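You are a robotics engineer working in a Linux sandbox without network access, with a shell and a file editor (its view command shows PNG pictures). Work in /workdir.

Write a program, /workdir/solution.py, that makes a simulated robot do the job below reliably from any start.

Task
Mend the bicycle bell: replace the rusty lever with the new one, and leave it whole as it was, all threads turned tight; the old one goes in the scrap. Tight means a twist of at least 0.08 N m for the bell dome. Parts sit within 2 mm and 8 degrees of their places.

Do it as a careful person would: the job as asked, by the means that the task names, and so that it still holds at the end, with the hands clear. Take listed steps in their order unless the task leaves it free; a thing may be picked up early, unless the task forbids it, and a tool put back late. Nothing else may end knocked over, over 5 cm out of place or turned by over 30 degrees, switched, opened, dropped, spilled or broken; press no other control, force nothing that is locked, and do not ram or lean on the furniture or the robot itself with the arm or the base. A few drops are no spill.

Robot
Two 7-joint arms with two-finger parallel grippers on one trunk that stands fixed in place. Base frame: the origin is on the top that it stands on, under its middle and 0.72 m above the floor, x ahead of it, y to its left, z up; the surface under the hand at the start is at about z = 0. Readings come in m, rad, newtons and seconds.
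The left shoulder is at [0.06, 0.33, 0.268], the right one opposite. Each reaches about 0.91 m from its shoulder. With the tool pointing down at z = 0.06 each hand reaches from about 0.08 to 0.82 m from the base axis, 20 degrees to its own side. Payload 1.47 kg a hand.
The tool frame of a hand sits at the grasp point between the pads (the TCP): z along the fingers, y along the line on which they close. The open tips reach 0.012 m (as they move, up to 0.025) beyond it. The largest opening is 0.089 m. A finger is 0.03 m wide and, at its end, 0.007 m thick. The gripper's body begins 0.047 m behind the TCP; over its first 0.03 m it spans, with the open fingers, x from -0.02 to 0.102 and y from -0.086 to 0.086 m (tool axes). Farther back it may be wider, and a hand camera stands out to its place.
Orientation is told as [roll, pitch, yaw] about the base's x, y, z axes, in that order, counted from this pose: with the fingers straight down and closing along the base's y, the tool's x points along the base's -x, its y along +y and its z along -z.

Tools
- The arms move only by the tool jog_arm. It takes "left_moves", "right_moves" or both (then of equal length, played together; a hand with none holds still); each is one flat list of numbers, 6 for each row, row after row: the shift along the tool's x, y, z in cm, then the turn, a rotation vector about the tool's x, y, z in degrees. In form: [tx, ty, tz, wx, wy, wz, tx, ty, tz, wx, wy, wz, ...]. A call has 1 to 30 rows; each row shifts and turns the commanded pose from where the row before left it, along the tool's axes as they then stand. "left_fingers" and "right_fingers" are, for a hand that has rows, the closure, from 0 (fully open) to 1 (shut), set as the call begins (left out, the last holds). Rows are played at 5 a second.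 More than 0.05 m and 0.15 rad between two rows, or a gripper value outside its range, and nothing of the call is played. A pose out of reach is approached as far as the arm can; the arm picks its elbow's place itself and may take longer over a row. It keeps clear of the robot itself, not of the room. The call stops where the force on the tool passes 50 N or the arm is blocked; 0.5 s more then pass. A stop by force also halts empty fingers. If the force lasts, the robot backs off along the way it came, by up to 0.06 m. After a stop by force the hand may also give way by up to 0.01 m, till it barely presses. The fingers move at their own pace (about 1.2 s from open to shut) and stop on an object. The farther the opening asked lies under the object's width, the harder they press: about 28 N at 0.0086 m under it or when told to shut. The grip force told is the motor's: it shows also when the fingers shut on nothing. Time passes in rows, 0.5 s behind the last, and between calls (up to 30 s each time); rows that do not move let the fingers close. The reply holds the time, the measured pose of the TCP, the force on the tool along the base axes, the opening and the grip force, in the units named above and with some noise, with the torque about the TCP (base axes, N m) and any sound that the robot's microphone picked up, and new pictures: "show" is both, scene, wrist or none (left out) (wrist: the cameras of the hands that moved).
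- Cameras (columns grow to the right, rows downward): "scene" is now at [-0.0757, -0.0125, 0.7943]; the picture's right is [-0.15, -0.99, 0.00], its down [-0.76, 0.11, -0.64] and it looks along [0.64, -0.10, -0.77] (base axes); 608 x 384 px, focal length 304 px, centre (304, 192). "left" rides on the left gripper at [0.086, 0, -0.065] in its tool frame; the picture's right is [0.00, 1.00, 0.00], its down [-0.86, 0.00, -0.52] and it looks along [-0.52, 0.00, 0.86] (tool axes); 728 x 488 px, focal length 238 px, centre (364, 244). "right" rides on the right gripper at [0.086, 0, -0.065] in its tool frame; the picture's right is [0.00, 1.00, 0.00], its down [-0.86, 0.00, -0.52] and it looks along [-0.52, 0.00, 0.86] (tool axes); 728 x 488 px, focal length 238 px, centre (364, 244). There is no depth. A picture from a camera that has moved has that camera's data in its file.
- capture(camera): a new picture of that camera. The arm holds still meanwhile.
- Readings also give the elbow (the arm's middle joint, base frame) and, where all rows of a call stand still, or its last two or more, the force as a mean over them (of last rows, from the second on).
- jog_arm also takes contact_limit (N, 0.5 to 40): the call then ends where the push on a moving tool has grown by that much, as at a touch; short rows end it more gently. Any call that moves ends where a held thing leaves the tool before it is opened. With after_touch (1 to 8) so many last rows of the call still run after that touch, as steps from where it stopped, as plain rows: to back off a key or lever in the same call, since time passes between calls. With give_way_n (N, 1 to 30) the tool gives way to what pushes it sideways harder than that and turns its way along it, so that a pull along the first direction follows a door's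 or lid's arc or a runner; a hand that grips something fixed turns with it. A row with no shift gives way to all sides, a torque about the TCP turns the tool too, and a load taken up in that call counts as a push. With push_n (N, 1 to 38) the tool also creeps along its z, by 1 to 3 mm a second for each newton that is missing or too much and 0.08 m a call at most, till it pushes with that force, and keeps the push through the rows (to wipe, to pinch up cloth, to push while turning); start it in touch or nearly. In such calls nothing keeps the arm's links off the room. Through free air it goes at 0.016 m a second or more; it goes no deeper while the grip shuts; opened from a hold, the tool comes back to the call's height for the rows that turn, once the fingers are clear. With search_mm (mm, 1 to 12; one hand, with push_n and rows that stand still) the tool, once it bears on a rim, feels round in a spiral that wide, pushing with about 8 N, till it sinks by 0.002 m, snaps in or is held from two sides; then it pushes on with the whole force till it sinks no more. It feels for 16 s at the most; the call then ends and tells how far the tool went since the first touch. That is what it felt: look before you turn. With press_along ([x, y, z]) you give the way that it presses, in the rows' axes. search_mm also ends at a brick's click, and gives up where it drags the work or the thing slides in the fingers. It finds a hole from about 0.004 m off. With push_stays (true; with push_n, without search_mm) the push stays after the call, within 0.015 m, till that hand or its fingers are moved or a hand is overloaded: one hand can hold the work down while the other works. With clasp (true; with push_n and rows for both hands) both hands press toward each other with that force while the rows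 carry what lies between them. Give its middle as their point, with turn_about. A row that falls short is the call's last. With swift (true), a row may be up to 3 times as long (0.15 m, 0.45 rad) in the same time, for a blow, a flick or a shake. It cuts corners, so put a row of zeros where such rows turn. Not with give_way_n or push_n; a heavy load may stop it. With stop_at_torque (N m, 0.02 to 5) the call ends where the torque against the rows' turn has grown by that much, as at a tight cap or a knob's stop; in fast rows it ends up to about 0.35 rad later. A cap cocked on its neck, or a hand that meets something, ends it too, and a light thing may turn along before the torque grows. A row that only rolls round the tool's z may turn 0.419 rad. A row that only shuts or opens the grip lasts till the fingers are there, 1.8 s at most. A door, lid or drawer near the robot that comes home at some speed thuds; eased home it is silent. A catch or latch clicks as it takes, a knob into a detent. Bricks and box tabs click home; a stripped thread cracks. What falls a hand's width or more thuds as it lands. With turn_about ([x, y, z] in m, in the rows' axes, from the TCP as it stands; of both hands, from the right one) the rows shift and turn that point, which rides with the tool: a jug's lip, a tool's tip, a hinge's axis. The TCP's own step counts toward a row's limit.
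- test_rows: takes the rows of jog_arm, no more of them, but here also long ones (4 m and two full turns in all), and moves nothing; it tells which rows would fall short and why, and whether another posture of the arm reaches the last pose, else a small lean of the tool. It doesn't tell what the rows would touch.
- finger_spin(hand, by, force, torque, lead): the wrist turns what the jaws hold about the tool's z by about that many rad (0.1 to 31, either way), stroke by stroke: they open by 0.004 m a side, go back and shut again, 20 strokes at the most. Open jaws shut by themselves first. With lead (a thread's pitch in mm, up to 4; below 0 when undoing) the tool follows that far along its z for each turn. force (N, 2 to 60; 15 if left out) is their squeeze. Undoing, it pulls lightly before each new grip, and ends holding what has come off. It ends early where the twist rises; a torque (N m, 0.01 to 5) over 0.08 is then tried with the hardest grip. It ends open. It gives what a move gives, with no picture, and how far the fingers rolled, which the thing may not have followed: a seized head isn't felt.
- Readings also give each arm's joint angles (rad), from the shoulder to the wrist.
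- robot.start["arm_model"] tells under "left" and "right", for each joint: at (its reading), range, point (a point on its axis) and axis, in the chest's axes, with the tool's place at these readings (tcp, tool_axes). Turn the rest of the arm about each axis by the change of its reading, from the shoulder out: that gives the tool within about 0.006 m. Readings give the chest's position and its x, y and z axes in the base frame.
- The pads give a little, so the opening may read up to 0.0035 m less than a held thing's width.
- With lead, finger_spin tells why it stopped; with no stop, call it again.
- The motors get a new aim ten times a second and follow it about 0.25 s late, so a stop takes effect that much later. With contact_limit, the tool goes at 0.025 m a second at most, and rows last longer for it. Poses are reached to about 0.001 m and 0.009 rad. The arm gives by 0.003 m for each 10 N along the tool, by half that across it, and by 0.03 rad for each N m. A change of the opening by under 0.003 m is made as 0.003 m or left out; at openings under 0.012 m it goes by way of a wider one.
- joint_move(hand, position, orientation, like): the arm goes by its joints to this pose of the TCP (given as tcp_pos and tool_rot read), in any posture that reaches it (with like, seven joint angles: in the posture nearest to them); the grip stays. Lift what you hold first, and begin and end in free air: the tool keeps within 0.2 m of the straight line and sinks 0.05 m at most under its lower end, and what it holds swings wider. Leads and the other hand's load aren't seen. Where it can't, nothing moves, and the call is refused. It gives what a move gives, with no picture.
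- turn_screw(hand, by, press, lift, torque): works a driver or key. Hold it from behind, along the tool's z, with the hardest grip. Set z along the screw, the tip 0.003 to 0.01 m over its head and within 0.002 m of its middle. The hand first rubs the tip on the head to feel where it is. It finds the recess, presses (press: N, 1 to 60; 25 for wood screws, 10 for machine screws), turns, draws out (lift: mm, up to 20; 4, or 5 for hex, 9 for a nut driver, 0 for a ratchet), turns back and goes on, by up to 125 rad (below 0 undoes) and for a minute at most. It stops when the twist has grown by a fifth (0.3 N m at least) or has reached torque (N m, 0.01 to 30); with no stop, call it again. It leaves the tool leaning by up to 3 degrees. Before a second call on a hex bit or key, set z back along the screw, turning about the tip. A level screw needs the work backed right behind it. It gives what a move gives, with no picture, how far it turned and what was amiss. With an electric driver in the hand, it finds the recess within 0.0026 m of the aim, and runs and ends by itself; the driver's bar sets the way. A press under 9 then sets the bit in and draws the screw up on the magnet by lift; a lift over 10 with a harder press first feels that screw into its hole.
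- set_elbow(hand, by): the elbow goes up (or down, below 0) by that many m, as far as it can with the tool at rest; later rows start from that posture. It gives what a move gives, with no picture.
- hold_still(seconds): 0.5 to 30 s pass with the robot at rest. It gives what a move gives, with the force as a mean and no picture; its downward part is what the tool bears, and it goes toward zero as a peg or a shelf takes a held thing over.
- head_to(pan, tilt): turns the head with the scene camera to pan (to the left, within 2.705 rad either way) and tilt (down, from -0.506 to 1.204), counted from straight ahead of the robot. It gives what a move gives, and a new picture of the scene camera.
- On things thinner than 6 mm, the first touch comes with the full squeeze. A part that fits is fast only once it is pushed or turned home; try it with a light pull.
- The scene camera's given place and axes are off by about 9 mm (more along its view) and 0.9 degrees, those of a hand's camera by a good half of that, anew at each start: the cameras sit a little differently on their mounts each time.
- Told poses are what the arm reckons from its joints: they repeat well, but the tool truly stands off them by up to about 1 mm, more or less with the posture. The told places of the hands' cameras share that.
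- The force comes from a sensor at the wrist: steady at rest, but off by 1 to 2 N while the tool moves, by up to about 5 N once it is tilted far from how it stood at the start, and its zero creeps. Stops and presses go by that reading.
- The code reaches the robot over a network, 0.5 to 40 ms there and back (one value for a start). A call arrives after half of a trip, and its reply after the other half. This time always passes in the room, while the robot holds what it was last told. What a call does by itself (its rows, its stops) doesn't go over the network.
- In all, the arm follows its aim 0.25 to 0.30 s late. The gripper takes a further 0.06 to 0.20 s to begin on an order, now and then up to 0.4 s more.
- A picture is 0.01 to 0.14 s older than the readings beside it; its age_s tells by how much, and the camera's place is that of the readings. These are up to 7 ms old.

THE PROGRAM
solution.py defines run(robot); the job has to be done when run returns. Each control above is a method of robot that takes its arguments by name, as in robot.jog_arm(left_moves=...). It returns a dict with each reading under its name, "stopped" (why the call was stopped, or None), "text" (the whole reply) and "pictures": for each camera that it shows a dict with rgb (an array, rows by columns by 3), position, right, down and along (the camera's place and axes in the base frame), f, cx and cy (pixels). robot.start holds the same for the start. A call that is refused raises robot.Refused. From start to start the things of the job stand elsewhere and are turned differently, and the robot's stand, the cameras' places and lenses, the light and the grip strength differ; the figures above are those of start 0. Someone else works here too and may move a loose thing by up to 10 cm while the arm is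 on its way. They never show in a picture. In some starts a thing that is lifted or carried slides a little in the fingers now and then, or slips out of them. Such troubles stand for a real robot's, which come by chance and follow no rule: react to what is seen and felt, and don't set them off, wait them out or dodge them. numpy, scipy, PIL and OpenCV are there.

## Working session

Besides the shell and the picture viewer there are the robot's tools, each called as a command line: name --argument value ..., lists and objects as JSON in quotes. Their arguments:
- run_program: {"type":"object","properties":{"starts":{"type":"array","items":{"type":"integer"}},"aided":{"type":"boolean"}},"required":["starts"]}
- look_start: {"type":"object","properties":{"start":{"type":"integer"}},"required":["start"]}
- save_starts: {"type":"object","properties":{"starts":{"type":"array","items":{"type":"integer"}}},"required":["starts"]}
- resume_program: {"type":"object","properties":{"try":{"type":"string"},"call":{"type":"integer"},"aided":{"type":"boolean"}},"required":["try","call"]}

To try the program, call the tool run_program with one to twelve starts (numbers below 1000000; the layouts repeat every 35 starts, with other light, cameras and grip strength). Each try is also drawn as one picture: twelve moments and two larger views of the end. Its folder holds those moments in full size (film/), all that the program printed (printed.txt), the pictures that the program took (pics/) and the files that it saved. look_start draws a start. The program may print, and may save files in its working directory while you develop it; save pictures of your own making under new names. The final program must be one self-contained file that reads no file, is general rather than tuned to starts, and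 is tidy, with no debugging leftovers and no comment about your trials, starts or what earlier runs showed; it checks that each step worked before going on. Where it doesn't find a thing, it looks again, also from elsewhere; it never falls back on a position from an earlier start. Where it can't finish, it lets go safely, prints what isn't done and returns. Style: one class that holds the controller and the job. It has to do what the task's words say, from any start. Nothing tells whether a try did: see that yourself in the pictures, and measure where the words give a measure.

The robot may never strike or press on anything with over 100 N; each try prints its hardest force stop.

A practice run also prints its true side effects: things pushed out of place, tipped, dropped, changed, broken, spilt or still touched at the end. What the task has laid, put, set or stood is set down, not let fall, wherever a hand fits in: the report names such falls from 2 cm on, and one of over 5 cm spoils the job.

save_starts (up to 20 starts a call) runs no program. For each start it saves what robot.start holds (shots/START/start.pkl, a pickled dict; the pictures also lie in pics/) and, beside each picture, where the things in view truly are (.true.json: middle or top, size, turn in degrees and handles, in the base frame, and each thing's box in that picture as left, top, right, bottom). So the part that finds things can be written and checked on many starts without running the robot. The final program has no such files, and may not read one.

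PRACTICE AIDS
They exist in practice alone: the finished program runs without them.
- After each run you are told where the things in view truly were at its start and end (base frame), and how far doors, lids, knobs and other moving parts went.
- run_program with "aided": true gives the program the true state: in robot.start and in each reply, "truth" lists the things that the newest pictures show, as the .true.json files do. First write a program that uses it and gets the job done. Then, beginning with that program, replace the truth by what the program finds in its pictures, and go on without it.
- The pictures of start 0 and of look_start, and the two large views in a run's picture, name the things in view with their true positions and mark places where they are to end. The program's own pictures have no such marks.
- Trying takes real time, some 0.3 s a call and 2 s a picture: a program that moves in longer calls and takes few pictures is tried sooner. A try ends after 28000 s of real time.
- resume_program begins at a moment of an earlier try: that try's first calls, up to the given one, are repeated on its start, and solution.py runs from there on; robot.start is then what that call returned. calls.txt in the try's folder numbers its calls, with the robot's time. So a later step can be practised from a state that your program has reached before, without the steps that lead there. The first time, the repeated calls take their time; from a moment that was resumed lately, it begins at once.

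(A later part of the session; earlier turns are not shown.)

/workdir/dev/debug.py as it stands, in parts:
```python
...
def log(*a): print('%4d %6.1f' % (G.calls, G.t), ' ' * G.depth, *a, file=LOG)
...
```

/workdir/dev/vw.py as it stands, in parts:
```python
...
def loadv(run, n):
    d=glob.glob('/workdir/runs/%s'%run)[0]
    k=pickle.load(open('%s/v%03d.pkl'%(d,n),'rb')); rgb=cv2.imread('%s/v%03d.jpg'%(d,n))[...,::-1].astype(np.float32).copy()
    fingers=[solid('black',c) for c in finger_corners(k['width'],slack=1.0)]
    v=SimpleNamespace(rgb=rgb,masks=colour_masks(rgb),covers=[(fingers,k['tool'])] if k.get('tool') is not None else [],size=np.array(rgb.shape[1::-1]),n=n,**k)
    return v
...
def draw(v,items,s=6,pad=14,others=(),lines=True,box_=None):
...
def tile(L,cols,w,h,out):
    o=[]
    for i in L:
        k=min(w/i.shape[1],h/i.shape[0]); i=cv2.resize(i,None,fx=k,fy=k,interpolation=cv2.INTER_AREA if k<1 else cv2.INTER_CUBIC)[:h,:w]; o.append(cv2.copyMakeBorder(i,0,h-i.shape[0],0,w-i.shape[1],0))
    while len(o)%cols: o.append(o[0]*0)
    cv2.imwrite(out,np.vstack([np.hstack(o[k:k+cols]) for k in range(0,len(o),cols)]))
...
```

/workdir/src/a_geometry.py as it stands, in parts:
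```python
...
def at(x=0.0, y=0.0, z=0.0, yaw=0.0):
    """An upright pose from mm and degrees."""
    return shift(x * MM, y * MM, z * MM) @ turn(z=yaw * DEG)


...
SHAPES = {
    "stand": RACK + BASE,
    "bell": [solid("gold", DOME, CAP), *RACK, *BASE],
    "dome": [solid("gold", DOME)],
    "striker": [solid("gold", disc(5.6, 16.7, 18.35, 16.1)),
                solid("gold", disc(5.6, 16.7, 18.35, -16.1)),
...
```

```bash
cd /workdir; cat dev/debug.py dev/lg.sh dev/vw.py; ls runs
```

```text
# ======== dev only
import pickle, time, traceback, functools
LOG = open('log.txt', 'w', buffering=1)
G = SimpleNamespace(truth={}, n=0, calls=0, depth=0, me=None, t=0)
def log(*a): print('%4d %6.1f' % (G.calls, G.t), ' ' * G.depth, *a, file=LOG)
def P(m):
    if m is None: return 'None'
    r = Rotation.from_matrix(m[:3, :3]); tilt = np.degrees(np.arccos(np.clip(abs(m[2, 2]), -1, 1)))
    return '(%.1f %.1f %.1f y%.1f t%.1f)' % (*(m[:3, 3] * 1000), np.degrees(yaw_of(m if m[2, 2] > 0 else m @ DOWN)), tilt)
def N(v): return '[' + ' '.join('%.1f' % x for x in np.array(v) * np.repeat([1000, 1 / DEG], 3)) + ']'
TN = {'dome': 'bell dome', 'gear': 'double gear', 'tray': 'scrap', 'stand': 'bell dome'}
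def TR(name):
    t = G.truth.get(TN.get(name, name))
    return '' if t is None else 'TRUE %s y%s t%s' % (t.get('centre'), t['yaw'], t.get('tilt'))
def ELB(o, h):
    a = arm_points(G.me.shoulders[h], pose(o[h + '_tcp_pos'], Rotation.from_euler('xyz', o[h + '_tool_rot']).as_matrix()) @ DOWN)
    return -1 if a is None else 1000 * np.linalg.norm(a[7] - o[h + '_elbow'])
class Spy:
    def __init__(s, r): s.r = r; s.start = r.start; s.Refused = r.Refused; s.note(r.start)
    def note(s, o):
        for t in (o.get('truth') or []) if not isinstance(o.get('truth'), dict) else o['truth'].get('things', []): s.one(t)
    def one(s, t):
        n = t['name']
        if n == 'leaflet' and t['yaw'] == 180 or 'centre' not in t: return
        o = G.truth.get(n); G.truth[n] = t; m = G.me
        if o and m and n != TN.get(m.load, m.load):
            d = np.linalg.norm(np.subtract(o['centre'], t['centre'])); a = abs(wrap(o['yaw'] - t['yaw'], 360))
            if (d > .0025 or a > 2.5 or abs(o['tilt'] - t['tilt']) > 3) and not (n == 'bell dome' and d < .004): log('  MOVED', n, o['centre'], o['yaw'], o['tilt'], '->', t['centre'], t['yaw'], t['tilt'])
    def __getattr__(s, k):
        def f(**a):
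            G.calls += 1
            try: o = getattr(s.r, k)(**a)
            except s.r.Refused as e: log('REFUSED', k, e); raise
            s.note(o); G.t = o.get('time', G.t); h = G.me.hand
            if k == 'test_rows':
                if 'every row is in reach' not in o['text']: log('  ~', o['text'][:200].replace('\n', ' '))
            elif k not in ('capture', 'head_to'):
                extra = [x.replace('the force on the tool', 'F') for x in o['text'].split('\n') if not x.startswith(('left', 'right', 'time', 'chest', 'head'))]
                n = len(a.get(h + '_moves', [])) // 6
                log('  .', h[0], k[:5], n, {x: (round(y, 2) if isinstance(y, float) else y) for x, y in a.items() if not x.endswith('moves') and x not in ('press_along', 'like', 'position', 'orientation', 'hand')} or '',
                    P(pose(o[h + '_tcp_pos'], Rotation.from_euler('xyz', o[h + '_tool_rot']).as_matrix())), 'F', np.round(o[h + '_ft_force'], 1), 'Tz', o[h + '_ft_torque'][2], 'w%.1f' % (o[h + '_grip_width'] * 1000), 'el %.0f' % ELB(o, h), (' '.join(extra))[:230], TR(G.me.load) if G.me.load else '')
            return o
        return f
_fit = fit
NOM = pose((.086, 0, -.065), Rotation.from_matrix(np.array([[0, 1, 0], [-.857, 0, -.515], [-.515, 0, .857]]).T).as_matrix())
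def fit(views, solids, place, spread, others=(), mount=None, *a, **k):
    o = _fit(views, solids, place, spread, others, mount, *a, **k)
    name = [n for n, s in SHAPES.items() if s is solids] or ['base']
    log('  fit', name[0], 'v%d' % getattr(views[-1], 'n', -1), 'share %.2f' % o[1], P(o[0]), 'moved', N(difference(place, o[0])), '' if mount is None else 'mount ' + N(difference(NOM, o[2])), TR(name[0]))
    return o
_look = BellMender.look
def look(self):
    v = _look(self); v.n = G.n; G.n += 1
    cv2.imwrite('v%03d.jpg' % v.n, v.rgb[..., ::-1].astype("uint8"), [cv2.IMWRITE_JPEG_QUALITY, 97, cv2.IMWRITE_JPEG_SAMPLING_FACTOR, cv2.IMWRITE_JPEG_SAMPLING_FACTOR_444])
    pickle.dump(dict(carrier=v.carrier, mount=self.mounts[self.hand], elbow=self.state[self.hand + '_elbow'], camera=v.camera, focal=v.focal, centre=v.centre, tool=self.tool(), width=self.width(), places=dict(self.places), load=self.load, held=self.held, truth=dict(G.truth), level=self.level, hand=self.hand, seated=set(self.seated)), open('v%03d.pkl' % v.n, 'wb'))
    log('  look v%d' % v.n); return v
BellMender.look = look
def traced(name):
    f = getattr(BellMender, name)
    @functools.wraps(f)
    def g(self, *a, **k):
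        log(name.upper(), *[x for x in a if isinstance(x, (str, float, int))]); G.depth += 1
        try:
            o = f(self, *a, **k)
            if isinstance(o, (bool, float, np.bool_, np.floating)): log('->', name, o)
            if name == 'survey':
                for n, p in self.places.items(): log('place', n, P(p), TR(n))
            if name == 'slip_on': log('seat error', N(difference(a[1], self.tool() @ self.held)))
            if name == 'measure_load': log('held vs grip', N(difference(inverse(self.grip.tool), self.held)))
            return o
        except RuntimeError as e: log('RAISE', name, e); raise
        finally: G.depth -= 1
    setattr(BellMender, name, g)
for _n in 'survey find_bell use feel_dome locate search measure_load close_on let_go pick lay_down fetch take reach_seat unscrew screw_on tighten slip_on install straighten set_aside scrap recover right_up look_with_head'.split():
    if hasattr(BellMender, _n): traced(_n)
_init = BellMender.__init__
def init(self, robot): G.me = self; _init(self, robot)
BellMender.__init__ = init
_run = run
def run(robot):
    t0 = time.time()
    try: _run(Spy(robot))
    except Exception as e: log('CRASH', traceback.format_exc()); print('CRASH', repr(e))
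    log('END real %.0f s cpu %.0f' % (time.time() - t0, time.process_time()))
#!/bin/sh
# lg.sh RUN FROM TO : condensed log
awk -v a=$2 -v b=$3 '$1>=a && $1<=b' /workdir/runs/$1*/log.txt | sed -E "s/right joints allow[^]]*\]//; s/  */ /g; s/(right|left)_fingers/f/; s/contact_limit/cl/; s/ jog_a//; s/'//g; s/stopped in row/STOP/; s/\((right|left) hand\)//" | cut -c1-${4:-170}
import sys, pickle, glob, os
src=''.join(open('/workdir/src/%s.py'%n).read() for n in ('a_geometry','b_vision','c_robot'))
exec(src, globals())
def loadv(run, n):
    d=glob.glob('/workdir/runs/%s'%run)[0]
    k=pickle.load(open('%s/v%03d.pkl'%(d,n),'rb')); rgb=cv2.imread('%s/v%03d.jpg'%(d,n))[...,::-1].astype(np.float32).copy()
    fingers=[solid('black',c) for c in finger_corners(k['width'],slack=1.0)]
    v=SimpleNamespace(rgb=rgb,masks=colour_masks(rgb),covers=[(fingers,k['tool'])] if k.get('tool') is not None else [],size=np.array(rgb.shape[1::-1]),n=n,**k)
    return v
def bodies(v, without=None): return [(SHAPES[n],p) for n,p in v.places.items() if n not in (without,'leaflet')]
def draw(v,items,s=6,pad=14,others=(),lines=True,box_=None):
    A=[]; P=[]
    for so,T in items:
        P.append(project(v,apply(T,corners_of(so))))
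        if lines: A.append(project(v,apply(T,outline(v,so,T,list(others))[0])))
    P=np.concatenate(P); x0,y0=np.maximum(P.min(0)-pad,0).astype(int); x1,y1=(P.max(0)+pad).astype(int)
    if box_ is not None: x0,y0,x1,y1=box_
    im=cv2.resize(v.rgb[y0:y1,x0:x1,::-1].astype('uint8'),None,fx=s,fy=s,interpolation=cv2.INTER_CUBIC)
    for a in A:
        for x,y in (a-[x0,y0]+.5)*s-.5: cv2.circle(im,(int(round(x)),int(round(y))),1,(255,0,255),-1)
    return im
def tile(L,cols,w,h,out):
    o=[]
    for i in L:
        k=min(w/i.shape[1],h/i.shape[0]); i=cv2.resize(i,None,fx=k,fy=k,interpolation=cv2.INTER_AREA if k<1 else cv2.INTER_CUBIC)[:h,:w]; o.append(cv2.copyMakeBorder(i,0,h-i.shape[0],0,w-i.shape[1],0))
    while len(o)%cols: o.append(o[0]*0)
    cv2.imwrite(out,np.vstack([np.hstack(o[k:k+cols]) for k in range(0,len(o),cols)]))
def P(m):
    tilt=np.degrees(np.arccos(np.clip(abs(m[2,2]),-1,1)))
    return '(%.1f %.1f %.1f y%.1f t%.1f)'%(*(m[:3,3]*1000),np.degrees(yaw_of(m if m[2,2]>0 else m@DOWN)),tilt)
def N(v): return '['+' '.join('%5.1f'%x for x in np.array(v)*np.repeat([1000,1/DEG],3))+']'
M0=nudge(np.array([4.06,2.35,-1.61,.458,.089,.382])*np.repeat([MM,DEG],3))
def loadold(f,h='right'):
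    k=pickle.load(open(f'/workdir/runs/{f}.pkl','rb')); l=k['last']
    tool=pose(l[h+'_tcp_pos'],Rotation.from_euler('xyz',l[h+'_tool_rot']).as_matrix())@DOWN
    v=view_of(k['pic'],M0,[([solid('black',c) for c in finger_corners(l[h+'_grip_width'],slack=1.0)],tool)]); v.tool=tool; v.n=f; return v
003_start0
004_start13
005_start0
006_start0
007_start0
008_start0
009_start0
010_start0
011_start0
012_start0
013_start9
014_start0
015_start0
016_start0
017_start0
018_start1
018_start2
018_start27
018_start9
020_start14
020_start2
020_start26
020_start27
020_start28
020_start4
020_start5
020_start9
021_start1
021_start2
021_start27
021_start5
021_start7
021_start9
```

```bash
cd /workdir; sh dev/lg.sh 021_start7 0 48 230
```

```text
 0 0.0 SURVEY
 0 0.0 FIND_BELL
 0 0.0 USE right
 1 1.9 . l 1 (382.1 85.2 359.5 y0.0 t0.0) F [-0.4 0.2 0.2] Tz 0.01 w88.9 el 11 
 2 5.4 . l joint 0 (220.1 675.0 360.1 y-114.7 t0.4) F [ 0.2 -0.2 0. ] Tz 0.01 w88.9 el 0 
 3 6.1 . r 1 (339.7 -195.3 379.9 y-0.1 t0.1) F [ 0.1 -0.1 -0.1] Tz 0.0 w88.9 el 100 
 4 12.2 . r joint 0 (522.3 -91.1 360.3 y72.2 t0.2) F [-0.4 -0.3 -0.1] Tz 0.0 w88.9 el 7 
 6 13.7 . r 5 {f: 0.0} (491.4 -40.4 330.5 y78.9 t0.2) F [-0.2 -0.3 0.1] Tz 0.0 w88.9 el 4 
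 7 13.7 look v0
 9 17.3 . r 15 {f: 0.0} (491.6 -39.9 329.5 y169.0 t0.3) F [-0.2 -0.1 -0.1] Tz 0.0 w88.9 el 1 
 10 17.3 look v1
 12 20.5 . r 13 {f: 0.0} (546.4 -146.4 329.9 y-114.3 t0.3) F [-0.3 -0.2 -0.2] Tz 0.0 w88.9 el 1 
 13 20.5 look v2
 15 24.1 . r 15 {f: 0.0} (546.2 -146.1 329.5 y-24.5 t0.2) F [-0.5 -0.1 0. ] Tz 0.0 w88.9 el 3 
 16 24.1 look v3
 16 24.1 fit bell v3 share 0.42 (558.1 -63.7 -0.1 y-1.0 t0.0) moved [-0.3 -2.7 -0.1 0.0 0.0 -1.0] mount [2.7 -0.1 -0.3 -0.4 -0.1 0.3] 
 16 24.1 fit leaflet v3 share 0.59 (645.1 247.0 -0.1 y7.2 t0.0) moved [3.8 -13.4 0.0 0.0 0.0 1.2] TRUE [0.644, 0.253, 0.133] y8.0 t0
 18 29.2 . r 11 {f: 0.0} (558.4 -64.3 145.2 y-16.8 t0.3) F [-0.3 -0.2 -0.2] Tz 0.0 w88.9 el 13 
 19 29.2 look v4
 21 32.8 . r 15 {f: 0.0} (558.5 -64.7 144.7 y-106.9 t0.2) F [-0.4 -0.1 0.1] Tz 0.0 w88.9 el 4 
 22 32.8 look v5
 24 36.4 . r 15 {f: 0.0} (558.0 -63.3 144.3 y163.3 t0.2) F [-0.3 -0.1 -0.1] Tz 0.0 w88.9 el 23 
 25 36.4 look v6
 27 40.0 . r 15 {f: 0.0} (557.5 -63.4 145.5 y72.9 t0.2) F [-0.7 -0.2 0. ] Tz 0.0 w88.9 el 49 
 28 40.0 look v7
 28 40.0 fit bell v7 share 0.39 (556.4 -64.2 0.0 y0.0 t0.0) moved [-1.7 -0.5 0.1 0.0 0.0 1.1] mount [3.9 -0.3 0.4 -0.4 0.0 -0.8] 
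 28 40.0 FEEL_DOME
 30 45.3 . r 13 {f: 1.0} (557.6 -64.4 144.8 y161.4 t0.1) F [-0.4 -0.5 -0.1] Tz 0.0 w0.0 el 23 
 31 48.4 . r 13 {f: 1.0} (555.5 -63.9 142.0 y-109.7 t0.2) F [-0.5 -0.3 0.2] Tz 0.0 w0.0 el 4 
 32 49.4 . r 2 (555.6 -64.0 142.1 y-109.8 t0.3) F [-0.4 -0.3 0.1] Tz 0.01 w0.0 el 4 
 33 50.5 . r 3 {cl: 4} (556.6 -64.1 126.3 y-109.8 t0.3) F [-0.3 -0.5 0. ] Tz 0.01 w0.0 el 4 
 34 52.9 . r 12 {cl: 2} (556.9 -63.9 121.0 y-110.3 t0.3) F [ 0. -0.3 0.4] Tz 0.01 w0.0 el 4 STOP 9 : F changed by as much as was asked; the commanded pose now lies on the rows line, as far along as the tool got 
 35 53.6 . r 1 (556.8 -64.0 140.5 y-110.3 t0.3) F [-0.2 -0.7 -0.1] Tz 0.0 w0.0 el 4 
 35 53.6 -> feel_dome 0.09640000000000001
 35 53.6 fit bell v7 share 0.40 (555.2 -65.3 -0.2 y0.2 t0.0) moved [-1.3 -1.1 0.0 0.0 0.0 0.1] mount [2.7 0.7 1.3 -0.5 0.1 -0.9] 
 35 53.6 LOCATE tray
 35 53.6 fit tray v4 share 0.48 (803.8 -54.1 -0.2 y-1.5 t0.0) moved [-0.3 -0.4 0.0 0.0 0.0 -1.5] TRUE [0.81, -0.06, 0.012] y0.0 t0
 35 53.6 fit tray v0 share 0.77 (811.9 -65.8 -0.2 y-0.1 t0.0) moved [1.9 0.1 0.0 0.0 0.0 -0.1] TRUE [0.81, -0.06, 0.012] y0.0 t0
 35 53.6 fit tray v7 share 0.51 (809.8 -63.9 -0.2 y0.5 t0.0) moved [1.7 2.3 0.0 0.0 0.0 0.5] TRUE [0.81, -0.06, 0.012] y0.0 t0
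 35 53.6 -> locate True
 35 53.6 LOCATE new lever
 35 53.6 fit new lever v5 share 0.96 (588.9 -149.7 -0.2 y-108.0 t0.0) moved [0.6 -0.7 0.0 0.0 0.0 2.0] TRUE [0.587, -0.165, 0.007] y2.0 t0
 35 53.6 fit new lever v1 share 0.88 (589.9 -158.7 -0.2 y-107.8 t0.0) moved [-0.8 -0.1 0.0 0.0 0.0 2.2] TRUE [0.587, -0.165, 0.007] y2.0 t0
 35 53.6 fit new lever v6 share 0.98 (588.9 -159.3 -0.2 y-108.1 t0.0) moved [-0.6 -0.7 0.0 0.0 0.0 1.9] TRUE [0.587, -0.165, 0.007] y2.0 t0
 35 53.6 -> locate True
 35 53.6 place stand (555.2 -65.3 -0.2 y0.2 t0.0) TRUE [0.55, -0.07, 0.084] y0.0 t0
 35 53.6 place gear (570.5 -68.5 65.8 y168.7 t0.0) 
 35 53.6 place dome (555.2 -65.3 71.1 y-109.8 t0.0) TRUE [0.55, -0.07, 0.084] y0.0 t0
 35 53.6 place rusty lever (546.2 -82.5 65.8 y-109.8 t0.0) TRUE [0.544, -0.098, 0.073] y0.0 t0
 35 53.6 place striker (555.2 -65.3 65.8 y0.2 t0.0) 
 35 53.6 place leaflet (645.1 247.0 -0.1 y7.2 t0.0) TRUE [0.644, 0.253, 0.133] y8.0 t0
 35 53.6 place tray (811.9 -65.8 -0.2 y-0.1 t0.0) TRUE [0.81, -0.06, 0.012] y0.0 t0
 35 53.6 place new lever (588.9 -159.3 -0.2 y-108.1 t0.0) TRUE [0.587, -0.165, 0.007] y2.0 t0
 35 53.6 SET_ASIDE dome
 35 53.6 TAKE dome
 35 53.6 REACH_SEAT dome
 37 58.4 . r 3 {f: 0.24} (554.4 -66.0 156.4 y-109.7 t0.3) F [-0.7 -0.3 -0.2] Tz 0.0 w58.5 el 3 
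 38 59.3 . r 2 (556.1 -64.9 126.5 y-109.7 t0.3) F [-0.4 -0.4 0.1] Tz 0.0 w67.6 el 4 
 38 59.3 CLOSE_ON dome
 39 61.2 . r 7 {cl: 4, f: 0.24} (555.4 -65.5 95.0 y-110.2 t0.4) F [-0.5 -0.3 0. ] Tz 0.01 w67.6 el 4 
 40 62.4 . r 1 {f: 0.47} (552.8 -63.7 95.0 y-109.9 t0.4) F [-5.3 0.5 1.8] Tz 0.03 w57.4 el 3 
 40 62.4 UNSCREW
 41 64.3 . r 3 {f: 0.24} (555.1 -64.7 95.2 y-155.4 t0.3) F [-0.8 0.3 0. ] Tz 0.0 w68.4 el 16 
 42 65.1 . r 1 (555.6 -66.3 96.2 y-154.5 t0.3) F [-0.5 -0.3 -0.3] Tz 0.0 w68.4 el 16 
 43 67.2 . r 5 {f: 0.47} (548.0 -64.4 96.0 y-64.0 t1.2) F [-16. -4.4 7.3] Tz -0.12 w57.8 el 16 
 44 68.4 . r 4 {cl: 2.5} (547.9 -64.5 96.0 y-63.7 t1.2) F [-0.6 -1.6 0.1] Tz 0.02 w57.8 el 16 STOP 3 : F changed by as much as was asked; the commanded pose now lies on the rows line, as far along as the tool got 
 45 70.1 . r 5 {f: 0.24} (548.0 -65.4 95.8 y-155.4 t1.2) F [ 0.8 -3. -0.3] Tz 0.02 w68.4 el 10 
 46 70.9 . r 1 (554.8 -64.1 95.7 y-154.3 t0.3) F [-0.4 -0.3 0.1] Tz 0.01 w68.0 el 10 
 47 72.8 . r 5 {f: 0.47} (548.5 -65.4 95.4 y-64.4 t1.1) F [-14.9 -6.8 6.4] Tz -0.1 w56.2 el 16 
 48 74.2 . r 4 {cl: 2.5} (548.4 -65.4 95.4 y-64.2 t1.1) F [-1. -1.3 0. ] Tz 0.02 w56.2 el 16 STOP 4 : F changed by as much as was asked; the commanded pose now lies on the rows line, as far along as the tool got 
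```

```bash
cd /workdir; cat > /tmp/a.py <<'E'
exec(open('/workdir/dev/vw.py').read())
L=[]
for n in range(8):
    v=loadv('021_start7',n)
    L.append(draw(v,[(SHAPES['bell'],at(550,-70,0,0))],s=4,lines=False,pad=25))
tile(L,4,400,330,'/workdir/view/a.png')
E
python3 /tmp/a.py; grep -h "fit bell" runs/02[01]_*/log.txt | cut -c1-200 | awk '{print $4,$5,$6,$7,$8,$9,$10,$11,$12,$21,$22,$23,$24,$25,$26,$27}'
```

```text
bell v3 share 0.95 (280.3 -299.8 0.3 y-90.1 t0.0) [0.3 1.3 2.3 -0.5 0.2 -0.2] 
bell v3 share 0.92 (508.8 268.7 0.1 y45.1 t0.0) [-0.3 -2.3 0.6 -0.6 0.3 -0.2] 
bell v3 share 0.93 (449.9 -70.2 0.5 y-0.2 t0.0) [-0.0 2.7 10.5 -0.1 0.3 -0.1] 
bell v3 share 0.93 (438.4 127.4 0.1 y45.0 t0.0) [0.7 -0.7 0.3 -0.3 0.1 0.2] 
bell v3 share 0.94 (550.1 -71.0 -0.0 y-0.0 t0.0) [3.0 1.3 -0.2 -0.3 -0.3 0.1] 
bell v3 share 0.94 (279.3 -300.1 0.1 y-90.0 t0.0) [2.9 3.4 3.8 0.8 -0.2 -0.3] 
bell v3 share 0.93 (550.3 -70.3 0.3 y0.1 t0.0) [0.2 -3.0 2.6 -0.4 0.0 -0.3] 
bell v3 share 0.93 (280.2 -299.8 -0.0 y-89.7 t0.0) [1.1 4.2 2.5 0.0 0.3 -0.3] 
bell v3 share 0.94 (279.8 -300.0 -0.0 y-90.0 t0.0) [-1.2 -0.6 -0.8 0.3 -0.4 0.2] 
bell v7 share 0.92 (279.8 -300.1 0.1 y-90.0 t0.0) [-1.7 -2.3 -0.9 0.1 -0.3 0.2] 
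bell v7 share 0.92 (279.8 -300.1 -0.4 y-90.0 t0.0) [-1.7 -2.6 -0.5 0.1 -0.3 0.2] 
bell v3 share 0.92 (508.7 268.6 0.1 y45.2 t0.0) [-0.6 -2.5 -0.3 -0.8 0.4 -0.3] 
bell v7 share 0.91 (508.7 268.9 0.2 y45.2 t0.0) [0.5 -5.2 -0.2 -1.1 0.2 -0.4] 
bell v7 share 0.91 (508.7 268.9 -0.3 y45.2 t0.0) [0.6 -5.5 0.2 -1.1 0.2 -0.4] 
bell v3 share 0.93 (438.5 127.4 0.1 y45.0 t0.0) [0.7 -0.9 0.0 -0.3 0.1 0.3] 
bell v7 share 0.93 (438.5 127.2 -0.1 y44.9 t0.0) [1.3 -1.9 0.5 -0.5 -0.0 0.3] 
bell v7 share 0.92 (438.5 127.2 -0.2 y44.9 t0.0) [1.3 -2.0 0.6 -0.5 -0.0 0.3] 
bell v3 share 0.93 (550.3 -70.6 0.2 y0.0 t0.0) [0.2 -3.1 2.6 -0.4 -0.0 -0.2] 
bell v7 share 0.91 (550.1 -70.7 0.1 y-0.1 t0.0) [0.3 -3.7 3.4 -0.5 -0.1 -0.2] 
bell v7 share 0.91 (550.1 -70.7 -0.3 y-0.1 t0.0) [0.3 -3.9 3.8 -0.5 -0.1 -0.2] 
bell v3 share 0.42 (558.1 -63.7 -0.1 y-1.0 t0.0) [2.7 -0.1 -0.3 -0.4 -0.1 0.3] 
bell v7 share 0.39 (556.4 -64.2 0.0 y0.0 t0.0) [3.9 -0.3 0.4 -0.4 0.0 -0.8] 
bell v7 share 0.40 (555.2 -65.3 -0.2 y0.2 t0.0) [2.7 0.7 1.3 -0.5 0.1 -0.9] 
bell v3 share 0.95 (280.0 -299.9 -0.1 y-89.8 t0.0) [1.0 4.5 2.0 -0.0 0.3 -0.3] 
bell v7 share 0.91 (280.0 -299.9 0.1 y-89.8 t0.0) [0.9 2.8 2.2 -0.2 0.3 -0.3] 
bell v7 share 0.90 (280.0 -299.9 -0.5 y-89.8 t0.0) [0.9 2.5 2.7 -0.2 0.3 -0.3] 
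```

View /workdir/view/a.png

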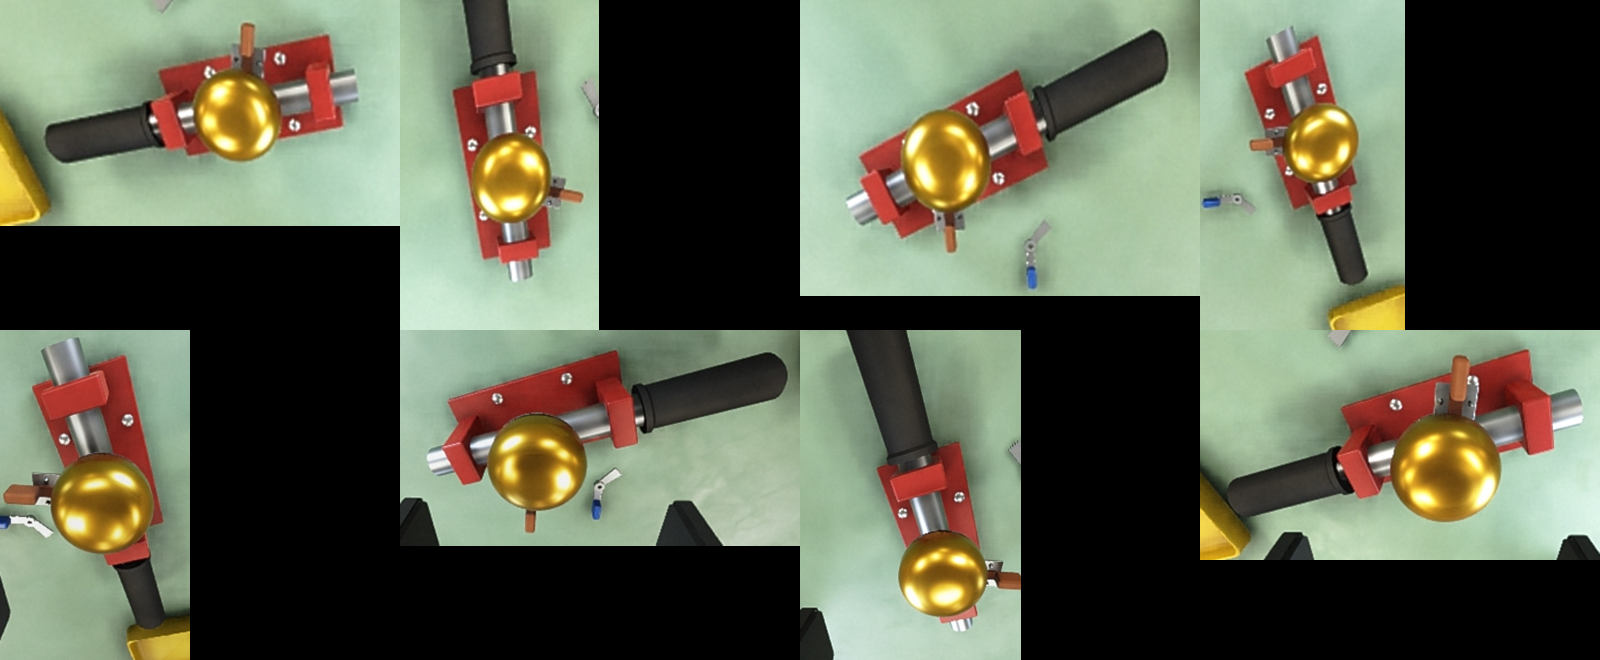

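```bash
cd /workdir; ls runs/021_start1 | grep -v '^v[0-9]'; cat runs/021_start1/printed.txt | tail -5; grep -E '^ *[0-9]+ +[0-9.]+  ?[A-Z]' runs/021_start2/log.txt; grep -n "TIGHTEN\|SCREW_ON\|UNSCREW" runs/021_start2/log.txt
```

```text
calls.txt
film
film.png
log.txt
pics
printed.txt
solution.py
CRASH RuntimeError('the hand did not get to where it was sent')
   0    0.0  SURVEY
  36   56.5  SET_ASIDE dome
  95  149.9  SET_ASIDE striker
 111  169.8  SET_ASIDE gear
 126  189.7  SCRAP rusty lever
 147  219.7  INSTALL new lever
 167  247.1  INSTALL gear
 204  294.9  INSTALL striker
 222  317.6  STRAIGHTEN new lever
 227  322.9  STRAIGHTEN striker
 232  328.0  INSTALL dome
 506  634.6  FEEL_DOME
 514  650.3  END real 771 s cpu 13
64:  42   70.3    UNSCREW
447: 262  363.8   SCREW_ON
454: 268  376.4    TIGHTEN
485: 297  407.1    TIGHTEN
516: 326  437.9    TIGHTEN
547: 355  468.9    TIGHTEN
579: 385  500.7    TIGHTEN
612: 416  537.2    TIGHTEN
646: 448  573.1    TIGHTEN
677: 477  605.8    TIGHTEN
```

```bash
cd /workdir; grep -n "MOVED leaflet" runs/021_start27/log.txt | grep -v "\-135" | cut -c1-200 | head; grep "place " runs/021_start27/log.txt | cut -c1-150;  sh dev/lg.sh 021_start27 126 146 200
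```

```text
185: 132  194.0     MOVED leaflet [0.212, 0.237, 0.133] 43.0 0 -> [0.216, 0.234, 0.133] 44.0 0
187: 133  197.0     MOVED leaflet [0.216, 0.234, 0.133] 44.0 0 -> [0.224, 0.23, 0.133] 45.0 0
  36   53.1   place stand (438.5 127.2 -0.2 y44.9 t0.0) TRUE [0.438, 0.127, 0.084] y45.0 t0
  36   53.1   place dome (438.5 127.2 71.1 y-65.1 t0.0) TRUE [0.438, 0.127, 0.084] y45.0 t0
  36   53.1   place rusty lever (444.2 108.6 65.8 y-65.1 t0.0) TRUE [0.454, 0.104, 0.073] y45.0 t0
  36   53.1   place gear (451.6 135.7 65.8 y-146.6 t0.0) 
  36   53.1   place striker (438.5 127.2 65.8 y44.9 t0.0) 
  36   53.1   place leaflet (210.8 241.5 0.1 y43.2 t0.0) TRUE [0.212, 0.237, 0.133] y43.0 t0
  36   53.1   place tray (617.4 320.3 -0.2 y45.2 t0.0) TRUE [0.615, 0.318, 0.012] y45.0 t0
  36   53.1   place new lever (543.2 -71.6 -0.2 y9.1 t0.0) TRUE [0.551, -0.063, 0.007] y119.0 t0
 126 186.1 . l 2 (457.6 81.7 125.1 y-65.2 t0.1) F [-0.2 -0.3 0. ] Tz 0.01 w17.6 el 10 
 126 186.1 CLOSE_ON rusty lever
 127 187.9 . l 6 {cl: 4, f: 0.8} (456.4 81.1 95.6 y-65.2 t0.4) F [-0.3 0. 0.1] Tz 0.01 w17.6 el 13 
 128 189.0 . l 1 {f: 1.0} (456.6 81.1 95.6 y-65.3 t0.4) F [ 0.6 0.5 -0.2] Tz -0.01 w7.2 el 13 
 129 191.0 . l 7 {cl: 10} (456.3 81.2 130.6 y-65.2 t0.4) F [ 0. -0.2 -0.5] Tz 0.01 w7.2 el 8 TRUE [0.453, 0.103, 0.108] y45.0 t0
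 131 194.0 . l 12 (529.4 148.8 130.6 y-144.7 t0.4) F [-0.1 -0.2 -0.3] Tz 0.02 w6.7 el 17 TRUE [0.55, 0.156, 0.108] y-35.0 t1
 132 194.0 MOVED leaflet [0.212, 0.237, 0.133] 43.0 0 -> [0.216, 0.234, 0.133] 44.0 0
 132 197.0 . l 12 (594.8 247.0 130.6 y128.1 t0.0) F [ 0.1 -0.1 0. ] Tz 0.02 w6.7 el 32 TRUE [0.603, 0.226, 0.108] y-122.0 t1
 133 197.0 MOVED leaflet [0.216, 0.234, 0.133] 44.0 0 -> [0.224, 0.23, 0.133] 45.0 0
 133 199.9 . l 12 (632.1 342.2 93.2 y55.9 t0.1) F [-0.4 0.2 -0.1] Tz 0.02 w6.7 el 62 TRUE [0.615, 0.328, 0.071] y166.0 t0
 134 199.9 look v13
 134 199.9 LOCATE tray
 134 199.9 fit tray v13 share 0.80 (615.3 318.0 -0.2 y44.9 t0.0) moved [-3.1 -0.1 0.0 0.0 0.0 -0.3] TRUE [0.615, 0.318, 0.012] y45.0 t0
 134 199.9 -> locate True
 135 202.8 . l 11 {cl: 4} (630.1 339.0 39.4 y55.9 t0.2) F [-0.5 -0.2 -0.1] Tz 0.02 w6.7 el 67 TRUE [0.613, 0.325, 0.017] y166.0 t1
 136 205.1 . l 10 {cl: 2} (630.8 339.8 33.8 y55.9 t0.1) F [-0.1 -0.1 0.6] Tz 0.01 w6.7 el 67 STOP 9 : F changed by as much as was asked; the commanded pose now lies on the rows line, as far along as t
 137 205.9 . l 1 (630.8 339.9 36.0 y55.9 t0.1) F [ 0.1 -0.1 -0.2] Tz 0.01 w6.7 el 67 TRUE [0.613, 0.326, 0.013] y166.0 t0
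 137 205.9 LET_GO
 138 207.2 . l 1 {f: 0.8} (630.8 339.9 36.0 y55.9 t0.1) F [-0.1 0. -0.2] Tz 0.01 w17.9 el 67 
 139 208.2 . l 2 (630.7 340.1 45.7 y55.9 t0.1) F [0. 0.2 0.3] Tz 0.01 w17.9 el 66 
 140 209.3 . l 3 (630.8 340.5 95.5 y56.0 t0.1) F [ 0. -0.4 -0.2] Tz 0.01 w17.9 el 61 
 141 209.3 look v14
 141 209.3 INSTALL new lever
 141 209.3 TAKE new lever
 141 209.3 PICK new lever
 141 209.3 -> pick False
 141 209.3 FETCH new lever
 141 209.3 PICK new lever
 141 209.3 -> pick False
 141 209.3 USE right
 142 211.8 . l 9 (631.7 342.0 360.1 y56.0 t0.1) F [ 0.3 0.1 -0.3] Tz 0.02 w17.9 el 36 
 143 211.8 MOVED leaflet [0.224, 0.23, 0.133] 45.0 0 -> [-0.072, 0.496, 0.133] -135.0 0
 143 215.0 . l joint 0 (220.1 674.9 359.5 y-115.0 t0.3) F [ 0. -0.4 0. ] Tz 0.01 w17.9 el 1 
 144 215.7 . r 1 (220.5 -674.4 359.9 y115.3 t0.1) F [-0.4 0.3 0.2] Tz 0.02 w88.8 el 1 
 145 215.7 MOVED leaflet [-0.072, 0.496, 0.133] -135.0 0 -> [0.228, 0.228, 0.133] 46.0 0
 145 215.7 MOVED leaflet [0.228, 0.228, 0.133] 46.0 0 -> [-0.072, 0.496, 0.133] -135.0 0
 145 219.3 . r joint 0 (391.5 70.9 359.6 y95.3 t0.2) F [-0.3 -0.2 0.2] Tz 0.0 w88.8 el 1 
 146 219.3 MOVED leaflet [-0.072, 0.496, 0.133] -135.0 0 -> [0.228, 0.228, 0.133] 46.0 0
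 146 219.3 MOVED leaflet [0.228, 0.228, 0.133] 46.0 0 -> [-0.072, 0.496, 0.133] -135.0 0
```

```bash
cd /workdir; cat > dev/lg.sh <<'E'
#!/bin/sh
# lg.sh RUNDIR FROM TO [WIDTH] : condensed log
awk -v a=$2 -v b=$3 '$1>=a && $1<=b' /workdir/runs/$1/log.txt | grep -v 'MOVED leaflet.*-135' | sed -E "s/right joints allow[^]]*\]//; s/  */ /g; s/(right|left)_fingers/f/; s/contact_limit/cl/; s/stop_at_torque/sat/; s/ jog_a//; s/'//g; s/stopped in row/STOP/; s/\((right|left) hand\)//; s/: F changed by as much.*got//; s/ el -?[0-9]+ / /; s/\[ /[/; s/ \]/]/" | cut -c1-${4:-170}
E
sh dev/lg.sh 021_start2 256 274 150;  sh dev/lg.sh 021_start2 294 299 150; sh dev/lg.sh 021_start2 475 514 150 | awk 'NR<6 || NR>26'; sh dev/lg.sh 021_start2 166 204 170 | grep -v "look\|fit"
```

```text
 256 354.6 look v34
 256 354.6 MEASURE_LOAD
 256 354.6 fit dome v34 share 0.91 (519.4 400.3 60.1 y-62.0 t0.5) moved [0.4 0.1 0.6 0.0 0.5 -0.1] TRUE [0.52, 0.4, 0.073] y45.0 t0
 256 354.6 fit dome v34 share 0.90 (519.4 400.4 60.1 y-62.0 t0.5) moved [3.4 0.1 0.6 0.0 0.5 -0.1] TRUE [0.52, 0.4, 0.073] y45.0 t0
 256 354.6 fit dome v34 share 0.90 (519.4 400.3 60.1 y-62.0 t0.4) moved [-2.6 0.1 0.6 0.0 0.4 -0.0] TRUE [0.52, 0.4, 0.073] y45.0 t0
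 256 354.6 -> measure_load True
 256 354.6 held vs grip [-0.7 0.1 0.1 -0.2 0.6 0.4]
 258 356.9 . l 8 (508.5 270.3 131.9 y115.0 t6.7) F [0. -0.2 -0.1] Tz 0.01 w56.7 TRUE [0.51, 0.268, 0.118] y43.0 t0
 259 356.9 look v35
 259 356.9 MEASURE_LOAD
 259 356.9 fit dome v35 share 0.93 (509.6 268.4 105.9 y-64.6 t0.1) moved [0.3 0.0 0.2 -0.0 0.1 -0.0] TRUE [0.51, 0.268, 0.118] y43.0 t0
 259 356.9 fit dome v35 share 0.91 (509.6 268.4 105.9 y-64.6 t0.1) moved [3.2 0.0 0.2 -0.0 0.1 -0.0] TRUE [0.51, 0.268, 0.118] y43.0 t0
 259 356.9 fit dome v35 share 0.93 (509.6 268.4 105.9 y-64.6 t0.1) moved [-2.7 0.0 0.3 -0.0 0.0 -0.0] TRUE [0.51, 0.268, 0.118] y43.0 t0
 259 356.9 -> measure_load True
 259 356.9 held vs grip [-0.4 0.1 0.3 -0.2 0.7 0.3]
 259 356.9 fit base v35 share 0.80 (508.7 268.9 -0.3 y45.2 t0.0) moved [0.0 -0.1 0.0 0.0 0.0 0.0] 
 259 356.9 SLIP_ON dome
 260 358.7 . l 5 (507.8 270.7 108.5 y115.0 t6.7) F [0.1 -0.2 -0.1] Tz 0.01 w56.7 TRUE [0.509, 0.268, 0.095] y43.0 t0
 261 361.2 . l 13 {cl: 1.5} (507.9 271.2 99.9 y114.5 t6.6) F [0.6 0.7 -0.5] Tz 0.02 w56.3 STOP 10  TRUE [0.509, 0.269, 0.086] y41.0 t0
 262 363.8 . l 10 {push_n: 4, give_way_n: 1} (508.0 271.3 99.8 y114.6 t6.7) F [0.2 0.7 3.6] Tz 0.01 w56.3 TRUE [0.509, 0.269, 0.086] y41.0 t0
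 262 363.8 -> slip_on True
 262 363.8 seat error [-0.3 0.5 2.8 -0.2 0.0 -0.2]
 262 363.8 SCREW_ON
 263 365.4 . l 3 {f: 0.24} (507.0 271.9 96.7 y160.4 t6.8) F [0. -0.1 0.1] Tz 0.01 w67.5 
 264 366.2 . l 1 (506.7 269.0 98.1 y160.0 t5.7) F [0.3 -0.2 0.3] Tz 0.0 w67.5 
 265 371.5 . l 13 {sat: 0.07, push_n: 3, f: 0.47} (507.3 269.4 96.4 y70.3 t5.1) F [1.4 1.9 2.3] Tz 0.01 w58.4 
 266 373.7 . l 5 {f: 0.24} (506.6 269.0 95.6 y160.1 t5.6) F [0. 0. 0.1] Tz 0.0 w68.3 
 267 374.5 . l 1 (506.4 269.8 97.7 y160.0 t6.4) F [-0.1 -0.3 0.1] Tz 0.01 w68.3 
 268 376.4 . l 5 {sat: 0.07, f: 0.47} (506.7 270.3 97.3 y125.5 t5.8) F [0.4 0.6 0.8] Tz 0.02 w58.1 STOP 4 : the torque grew by the amount asked; the c
 268 376.4 TIGHTEN
 269 377.8 . l 3 {f: 0.24} (506.4 270.4 96.8 y160.5 t5.5) F [0. -0.3 0.2] Tz 0.0 w67.9 
 270 378.6 . l 1 (506.9 269.4 98.4 y159.9 t6.3) F [0. -0.3 0.3] Tz 0.01 w67.9 
 271 380.1 . l 2 {f: 0.47} (506.4 270.2 97.5 y156.9 t6.3) F [0.3 0.8 0.2] Tz 0.02 w58.1 
 272 381.1 . l 2 {f: 0.47} (506.5 270.3 97.4 y154.1 t6.4) F [0.9 1.3 0.2] Tz 0.03 w58.1 
 273 382.0 . l 2 {f: 0.47} (506.5 270.2 97.3 y151.1 t6.2) F [1.1 1.3 0.3] Tz 0.0 w58.1 
 274 383.0 . l 2 {f: 0.47} (506.6 270.3 97.3 y148.1 t6.2) F [0.9 1.2 0.7] Tz 0.03 w58.1 
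 294 402.4 . l 2 {f: 0.47} (506.9 270.4 97.5 y88.0 t5.8) F [0.1 0. 2.4] Tz 0.02 w58.4 
 295 403.4 . l 2 {f: 0.47} (506.9 270.3 97.5 y85.1 t5.7) F [0.6 -0.7 1.7] Tz 0.02 w58.4 
 295 403.4 -> tighten False
 296 405.4 . l 5 {f: 0.24} (506.7 269.8 97.2 y160.3 t6.3) F [0.1 -0.3 0.2] Tz 0.0 w68.3 
 297 407.1 . l 5 {sat: 0.07, f: 0.47} (506.6 270.3 97.0 y132.1 t6.0) F [0.1 -0.3 0.1] Tz 0.03 w56.0 STOP 4 : the torque grew by the amount asked; the 
 297 407.1 TIGHTEN
 298 408.6 . l 3 {f: 0.24} (506.4 270.1 97.7 y160.7 t5.9) F [0.1 -0.1 0.4] Tz 0.0 w67.5 
 299 410.0 . l 2 {f: 0.47} (506.5 270.3 97.9 y157.4 t5.9) F [-0.7 0.1 2.5] Tz 0.02 w56.3 
 475 600.4 . l 2 {f: 0.47} (507.2 269.4 97.2 y85.1 t5.5) F [2.5 -0.2 -0.1] Tz 0.01 w58.4 
 475 600.4 -> tighten False
 476 602.3 . l 5 {f: 0.24} (506.6 269.7 97.3 y160.7 t6.1) F [0.3 -0.3 -0.1] Tz 0.02 w68.3 
 477 605.8 . l 13 {sat: 0.07, f: 0.47} (507.0 270.2 97.0 y129.1 t5.6) F [0.6 0.3 0.6] Tz 0.01 w56.0 STOP 7 : the torque grew by the amount asked; the 
 477 605.8 TIGHTEN
 499 628.0 . l 2 {f: 0.47} (507.0 270.8 97.3 y100.2 t5.5) F [3.7 2. 0.2] Tz 0.1 w56.3 
 500 629.0 . l 2 {f: 0.47} (507.0 270.6 97.3 y97.1 t5.5) F [3.7 2.2 0.5] Tz 0.14 w56.3 
 501 629.9 . l 2 {f: 0.47} (507.2 271.0 97.3 y94.2 t5.5) F [3.5 2.3 0.5] Tz 0.15 w56.3 
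 502 630.9 . l 2 {f: 0.47} (507.2 271.0 97.3 y91.2 t5.6) F [4.5 2.1 0.4] Tz 0.17 w56.3 
 502 630.9 -> tighten True
 502 630.9 LET_GO
 503 632.5 . l 1 {f: 0.24} (507.1 270.9 97.2 y91.2 t5.6) F [0.2 -0.5 0.2] Tz 0.02 w67.5 
 504 633.4 . l 2 (506.1 269.3 107.8 y90.7 t6.1) F [0.3 -0.5 0.1] Tz 0.01 w67.5 
 505 634.6 . l 3 (505.8 269.5 157.6 y90.7 t6.1) F [0.1 -0.3 0.1] Tz 0.01 w67.5 
 506 634.6 look v36
 506 634.6 FEEL_DOME
 508 639.5 . l 16 {f: 1.0} (507.5 269.0 158.1 y-163.1 t2.7) F [0.3 -0.4 -0.1] Tz 0.01 w0.0 
 509 643.0 . l 15 {f: 1.0} (509.0 268.9 140.6 y-64.9 t0.2) F [0.3 -0.6 0.2] Tz 0.0 w0.0 
 510 644.0 . l 2 (509.0 269.2 140.8 y-64.9 t0.2) F [0.2 -0.6 0.5] Tz 0.01 w0.0 
 511 645.2 . l 3 {cl: 4} (508.3 269.0 126.4 y-64.9 t0.2) F [0.4 -0.6 0.2] Tz 0.01 w0.0 
 512 647.4 . l 12 {cl: 2} (508.2 268.8 120.9 y-64.9 t0.2) F [-0.1 -0.2 0.9] Tz 0.01 w0.0 STOP 8  
 513 648.2 . l 1 (508.1 269.3 140.6 y-64.9 t0.2) F [0.5 -0.4 0.1] Tz 0.01 w0.0 
 513 648.2 -> feel_dome 0.0963
 514 650.3 . l 8 (507.6 268.8 290.3 y-64.9 t0.2) F [0.2 -0.6 -0.1] Tz 0.01 w0.0 
 514 650.3 END real 771 s cpu 13
 166 247.1 . l 3 (526.8 224.2 152.3 y-64.6 t1.3) F [0.1 0. -0.2] Tz 0.0 w17.8 
 167 247.1 INSTALL gear
 167 247.1 TAKE gear
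 167 247.1 PICK gear
 167 247.1 -> pick False
 167 247.1 FETCH gear
 167 247.1 PICK gear
 169 250.4 . l 11 {f: 0.66} (459.4 202.1 151.5 y-136.8 t0.9) F [0.2 -0.1 -0.1] Tz 0.01 w30.8 
 170 253.2 . l 11 {f: 0.66} (386.7 191.0 152.6 y144.1 t0.3) F [0.1 -0.2 -0.2] Tz 0.01 w30.8 
 171 255.8 . l 10 {f: 0.66} (339.0 190.4 89.4 y93.9 t0.1) F [0.1 0. -0.1] Tz 0.01 w30.8 
 172 255.8 LOCATE gear
 172 255.8 -> locate True
 173 256.8 . l 2 (342.5 191.3 59.3 y93.4 t0.3) F [0.2 -0.1 0.3] Tz 0.02 w30.8 
 173 256.8 CLOSE_ON gear
 174 258.6 . l 6 {cl: 4, f: 0.66} (341.8 190.4 29.0 y93.8 t0.2) F [0. -0.1 0.1] Tz 0.01 w30.8 
 175 259.7 . l 1 {f: 0.89} (341.7 190.4 28.9 y93.8 t0.2) F [0.1 -0.1 0.3] Tz 0.01 w19.6 
 176 260.9 . l 3 (341.2 191.0 89.5 y93.8 t0.1) F [0.3 0. 0.1] Tz 0.01 w19.6 TRUE [0.342, 0.191, 0.067] y45.0 t0
 176 260.9 -> pick True
 176 260.9 LAY_DOWN
 178 262.6 . l 3 (350.7 189.1 88.7 y93.8 t0.2) F [0. -0.1 0.] Tz 0.01 w19.6 TRUE [0.351, 0.189, 0.066] y45.0 t0
 179 262.6 MEASURE_LOAD
 179 262.6 -> measure_load True
 179 262.6 held vs grip [-0.3 -0.6 0.5 0.1 -0.4 -0.1]
 180 263.7 . l 2 (350.2 189.0 59.2 y93.9 t0.6) F [0.2 -0.1 0.2] Tz 0.01 w19.6 TRUE [0.35, 0.189, 0.036] y45.0 t0
 181 265.5 . l 6 {cl: 4} (349.0 189.7 33.6 y93.8 t0.6) F [0. -0.2 0.1] Tz 0.01 w19.6 TRUE [0.35, 0.189, 0.011] y45.0 t0
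 182 267.5 . l 11 {cl: 2} (349.7 188.5 28.8 y93.9 t0.5) F [0.1 0.1 0.6] Tz 0.01 w19.6 STOP 7  TRUE [0.35, 0.188, 0.006] y45.0 t0
 182 267.5 LET_GO
 183 268.4 . l 1 {f: 0.66} (349.7 188.5 28.7 y93.9 t0.5) F [0.2 0.2 0.2] Tz 0.01 w30.4 
 184 269.6 . l 3 (349.5 188.6 38.6 y93.9 t0.6) F [0.1 -0.3 -0.1] Tz 0.0 w30.4 
 185 270.8 . l 3 (349.5 188.9 89.1 y93.8 t0.2) F [0.3 -0.2 0.1] Tz 0.0 w30.4 
 185 270.8 PICK gear
 187 273.4 . l 10 {f: 0.66} (352.2 190.8 88.9 y157.3 t0.2) F [0. -0.3 0.1] Tz 0.01 w30.4 
 188 275.8 . l 9 {f: 0.66} (353.8 192.1 89.8 y-146.5 t0.3) F [0.1 -0.3 0.] Tz 0.01 w30.4 
 189 275.8 LOCATE gear
 189 275.8 -> locate True
 190 276.8 . l 2 (352.9 190.8 59.8 y-146.5 t0.2) F [0.2 0. 0.2] Tz 0.01 w30.4 
 190 276.8 CLOSE_ON gear
 191 278.8 . l 7 {cl: 4, f: 0.66} (352.7 190.8 29.0 y-146.1 t0.3) F [0. -0.2 0.3] Tz 0.01 w30.4 
 192 280.1 . l 1 {f: 0.89} (352.6 190.8 29.0 y-146.1 t0.3) F [0. -0.2 0.3] Tz 0.01 w19.6 
 193 281.3 . l 3 (351.8 190.6 89.4 y-146.0 t0.3) F [0.1 -0.2 0.] Tz 0.01 w19.6 TRUE [0.349, 0.189, 0.066] y45.0 t0
 193 281.3 -> pick True
 194 281.3 MEASURE_LOAD
 194 281.3 -> measure_load True
 194 281.3 held vs grip [-0.0 -0.2 0.4 0.0 0.1 -0.2]
 196 284.2 . l 11 (525.9 279.2 129.0 y-146.1 t0.2) F [-0.1 0.1 -0.1] Tz 0.01 w19.6 TRUE [0.524, 0.277, 0.106] y45.0 t0
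 197 284.2 MEASURE_LOAD
 197 284.2 -> measure_load True
 197 284.2 held vs grip [0.2 -0.1 0.4 0.0 -0.6 -0.3]
 197 284.2 SLIP_ON gear
 198 285.8 . l 4 (524.5 279.4 110.7 y-146.1 t0.6) F [0. 0. 0.] Tz 0.01 w19.6 TRUE [0.522, 0.277, 0.088] y45.0 t1
 199 288.1 . l 17 {cl: 1.5} (524.5 279.2 104.5 y-146.1 t0.6) F [0. -0.3 0.2] Tz 0.01 w19.6 STOP 9  TRUE [0.522, 0.277, 0.081] y45.0 t1
 200 291.6 . l 15 {push_n: 4, give_way_n: 1} (523.8 279.1 95.2 y-146.1 t0.7) F [0.2 0.7 4.2] Tz -0.01 w19.6 TRUE [0.522, 0.277, 0.072] y46.0 t1
 200 291.6 -> slip_on True
 200 291.6 seat error [1.0 -0.2 0.2 -0.1 0.0 -0.0]
 200 291.6 LET_GO
 201 292.8 . l 1 {f: 0.66} (522.8 279.2 93.1 y-146.1 t0.3) F [-0.1 0.2 1.] Tz 0.0 w30.4 
 202 293.8 . l 2 (523.8 279.1 103.8 y-146.1 t0.3) F [0.2 -0.1 0.1] Tz 0.0 w30.4 
 203 294.9 . l 3 (523.2 279.4 153.3 y-146.1 t0.3) F [0. -0.3 -0.1] Tz 0.01 w30.4 
 204 294.9 INSTALL striker
 204 294.9 TAKE striker
 204 294.9 PICK striker
```

```bash
cd /workdir; tail -12 runs/021_start1/log.txt | grep -v "File\|^ *self\|^ *raise" | cut -c1-260;  awk '$1>=84 && $1<=100' runs/021_start1/log.txt | grep -v "File" | tail -12 | cut -c1-330; echo; grep -n "INSTALL new" runs/021_start9/log.txt runs/021_start5/log.txt
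```

```text
    ~~~~~~~~~~~~~^^
    o = f(self, *a, **k)
    ~~~~~~~~~~~^^^^^^
RuntimeError: the hand did not get to where it was sent

  87  130.7  END real 145 s cpu 8
  84  126.4      . r jog_a 7 {'contact_limit': 10} (280.1 -300.3 134.7 y-155.1 t0.2) F [ 0.2  0.1 -0.7] Tz -0.01 w57.6 el 45  TRUE [0.28, -0.3, 0.124] y-90.0 t0
  84  126.4   LAY_DOWN
  86  128.7      . r jog_a 8  (334.1 -298.4 135.0 y-106.3 t0.1) F [ 0.1 -0.1 -0.5] Tz -0.01 w57.6 el 75  TRUE [0.335, -0.298, 0.124] y-41.0 t0
  87  130.7      . r jog_a 8  (380.3 -299.7 85.3 y-65.5 t0.3) F [ 0.3 -0.1 -0.3] Tz -0.01 w46.7 el 62 heard: thud stopped in row 8 (right hand): the held thing left the tool; the commanded pose is now the measured one TRUE [0.365, -0.309, 0.013] y3.0 t0
  87  130.7    RAISE lay_down the hand did not get to where it was sent
  87  130.7   RAISE set_aside the hand did not get to where it was sent
  87  130.7  CRASH Traceback (most recent call last):
  87  130.7  END real 145 s cpu 8

runs/021_start9/log.txt:206: 147  214.5  INSTALL new lever
runs/021_start5/log.txt:202: 143  212.8  INSTALL new lever
```

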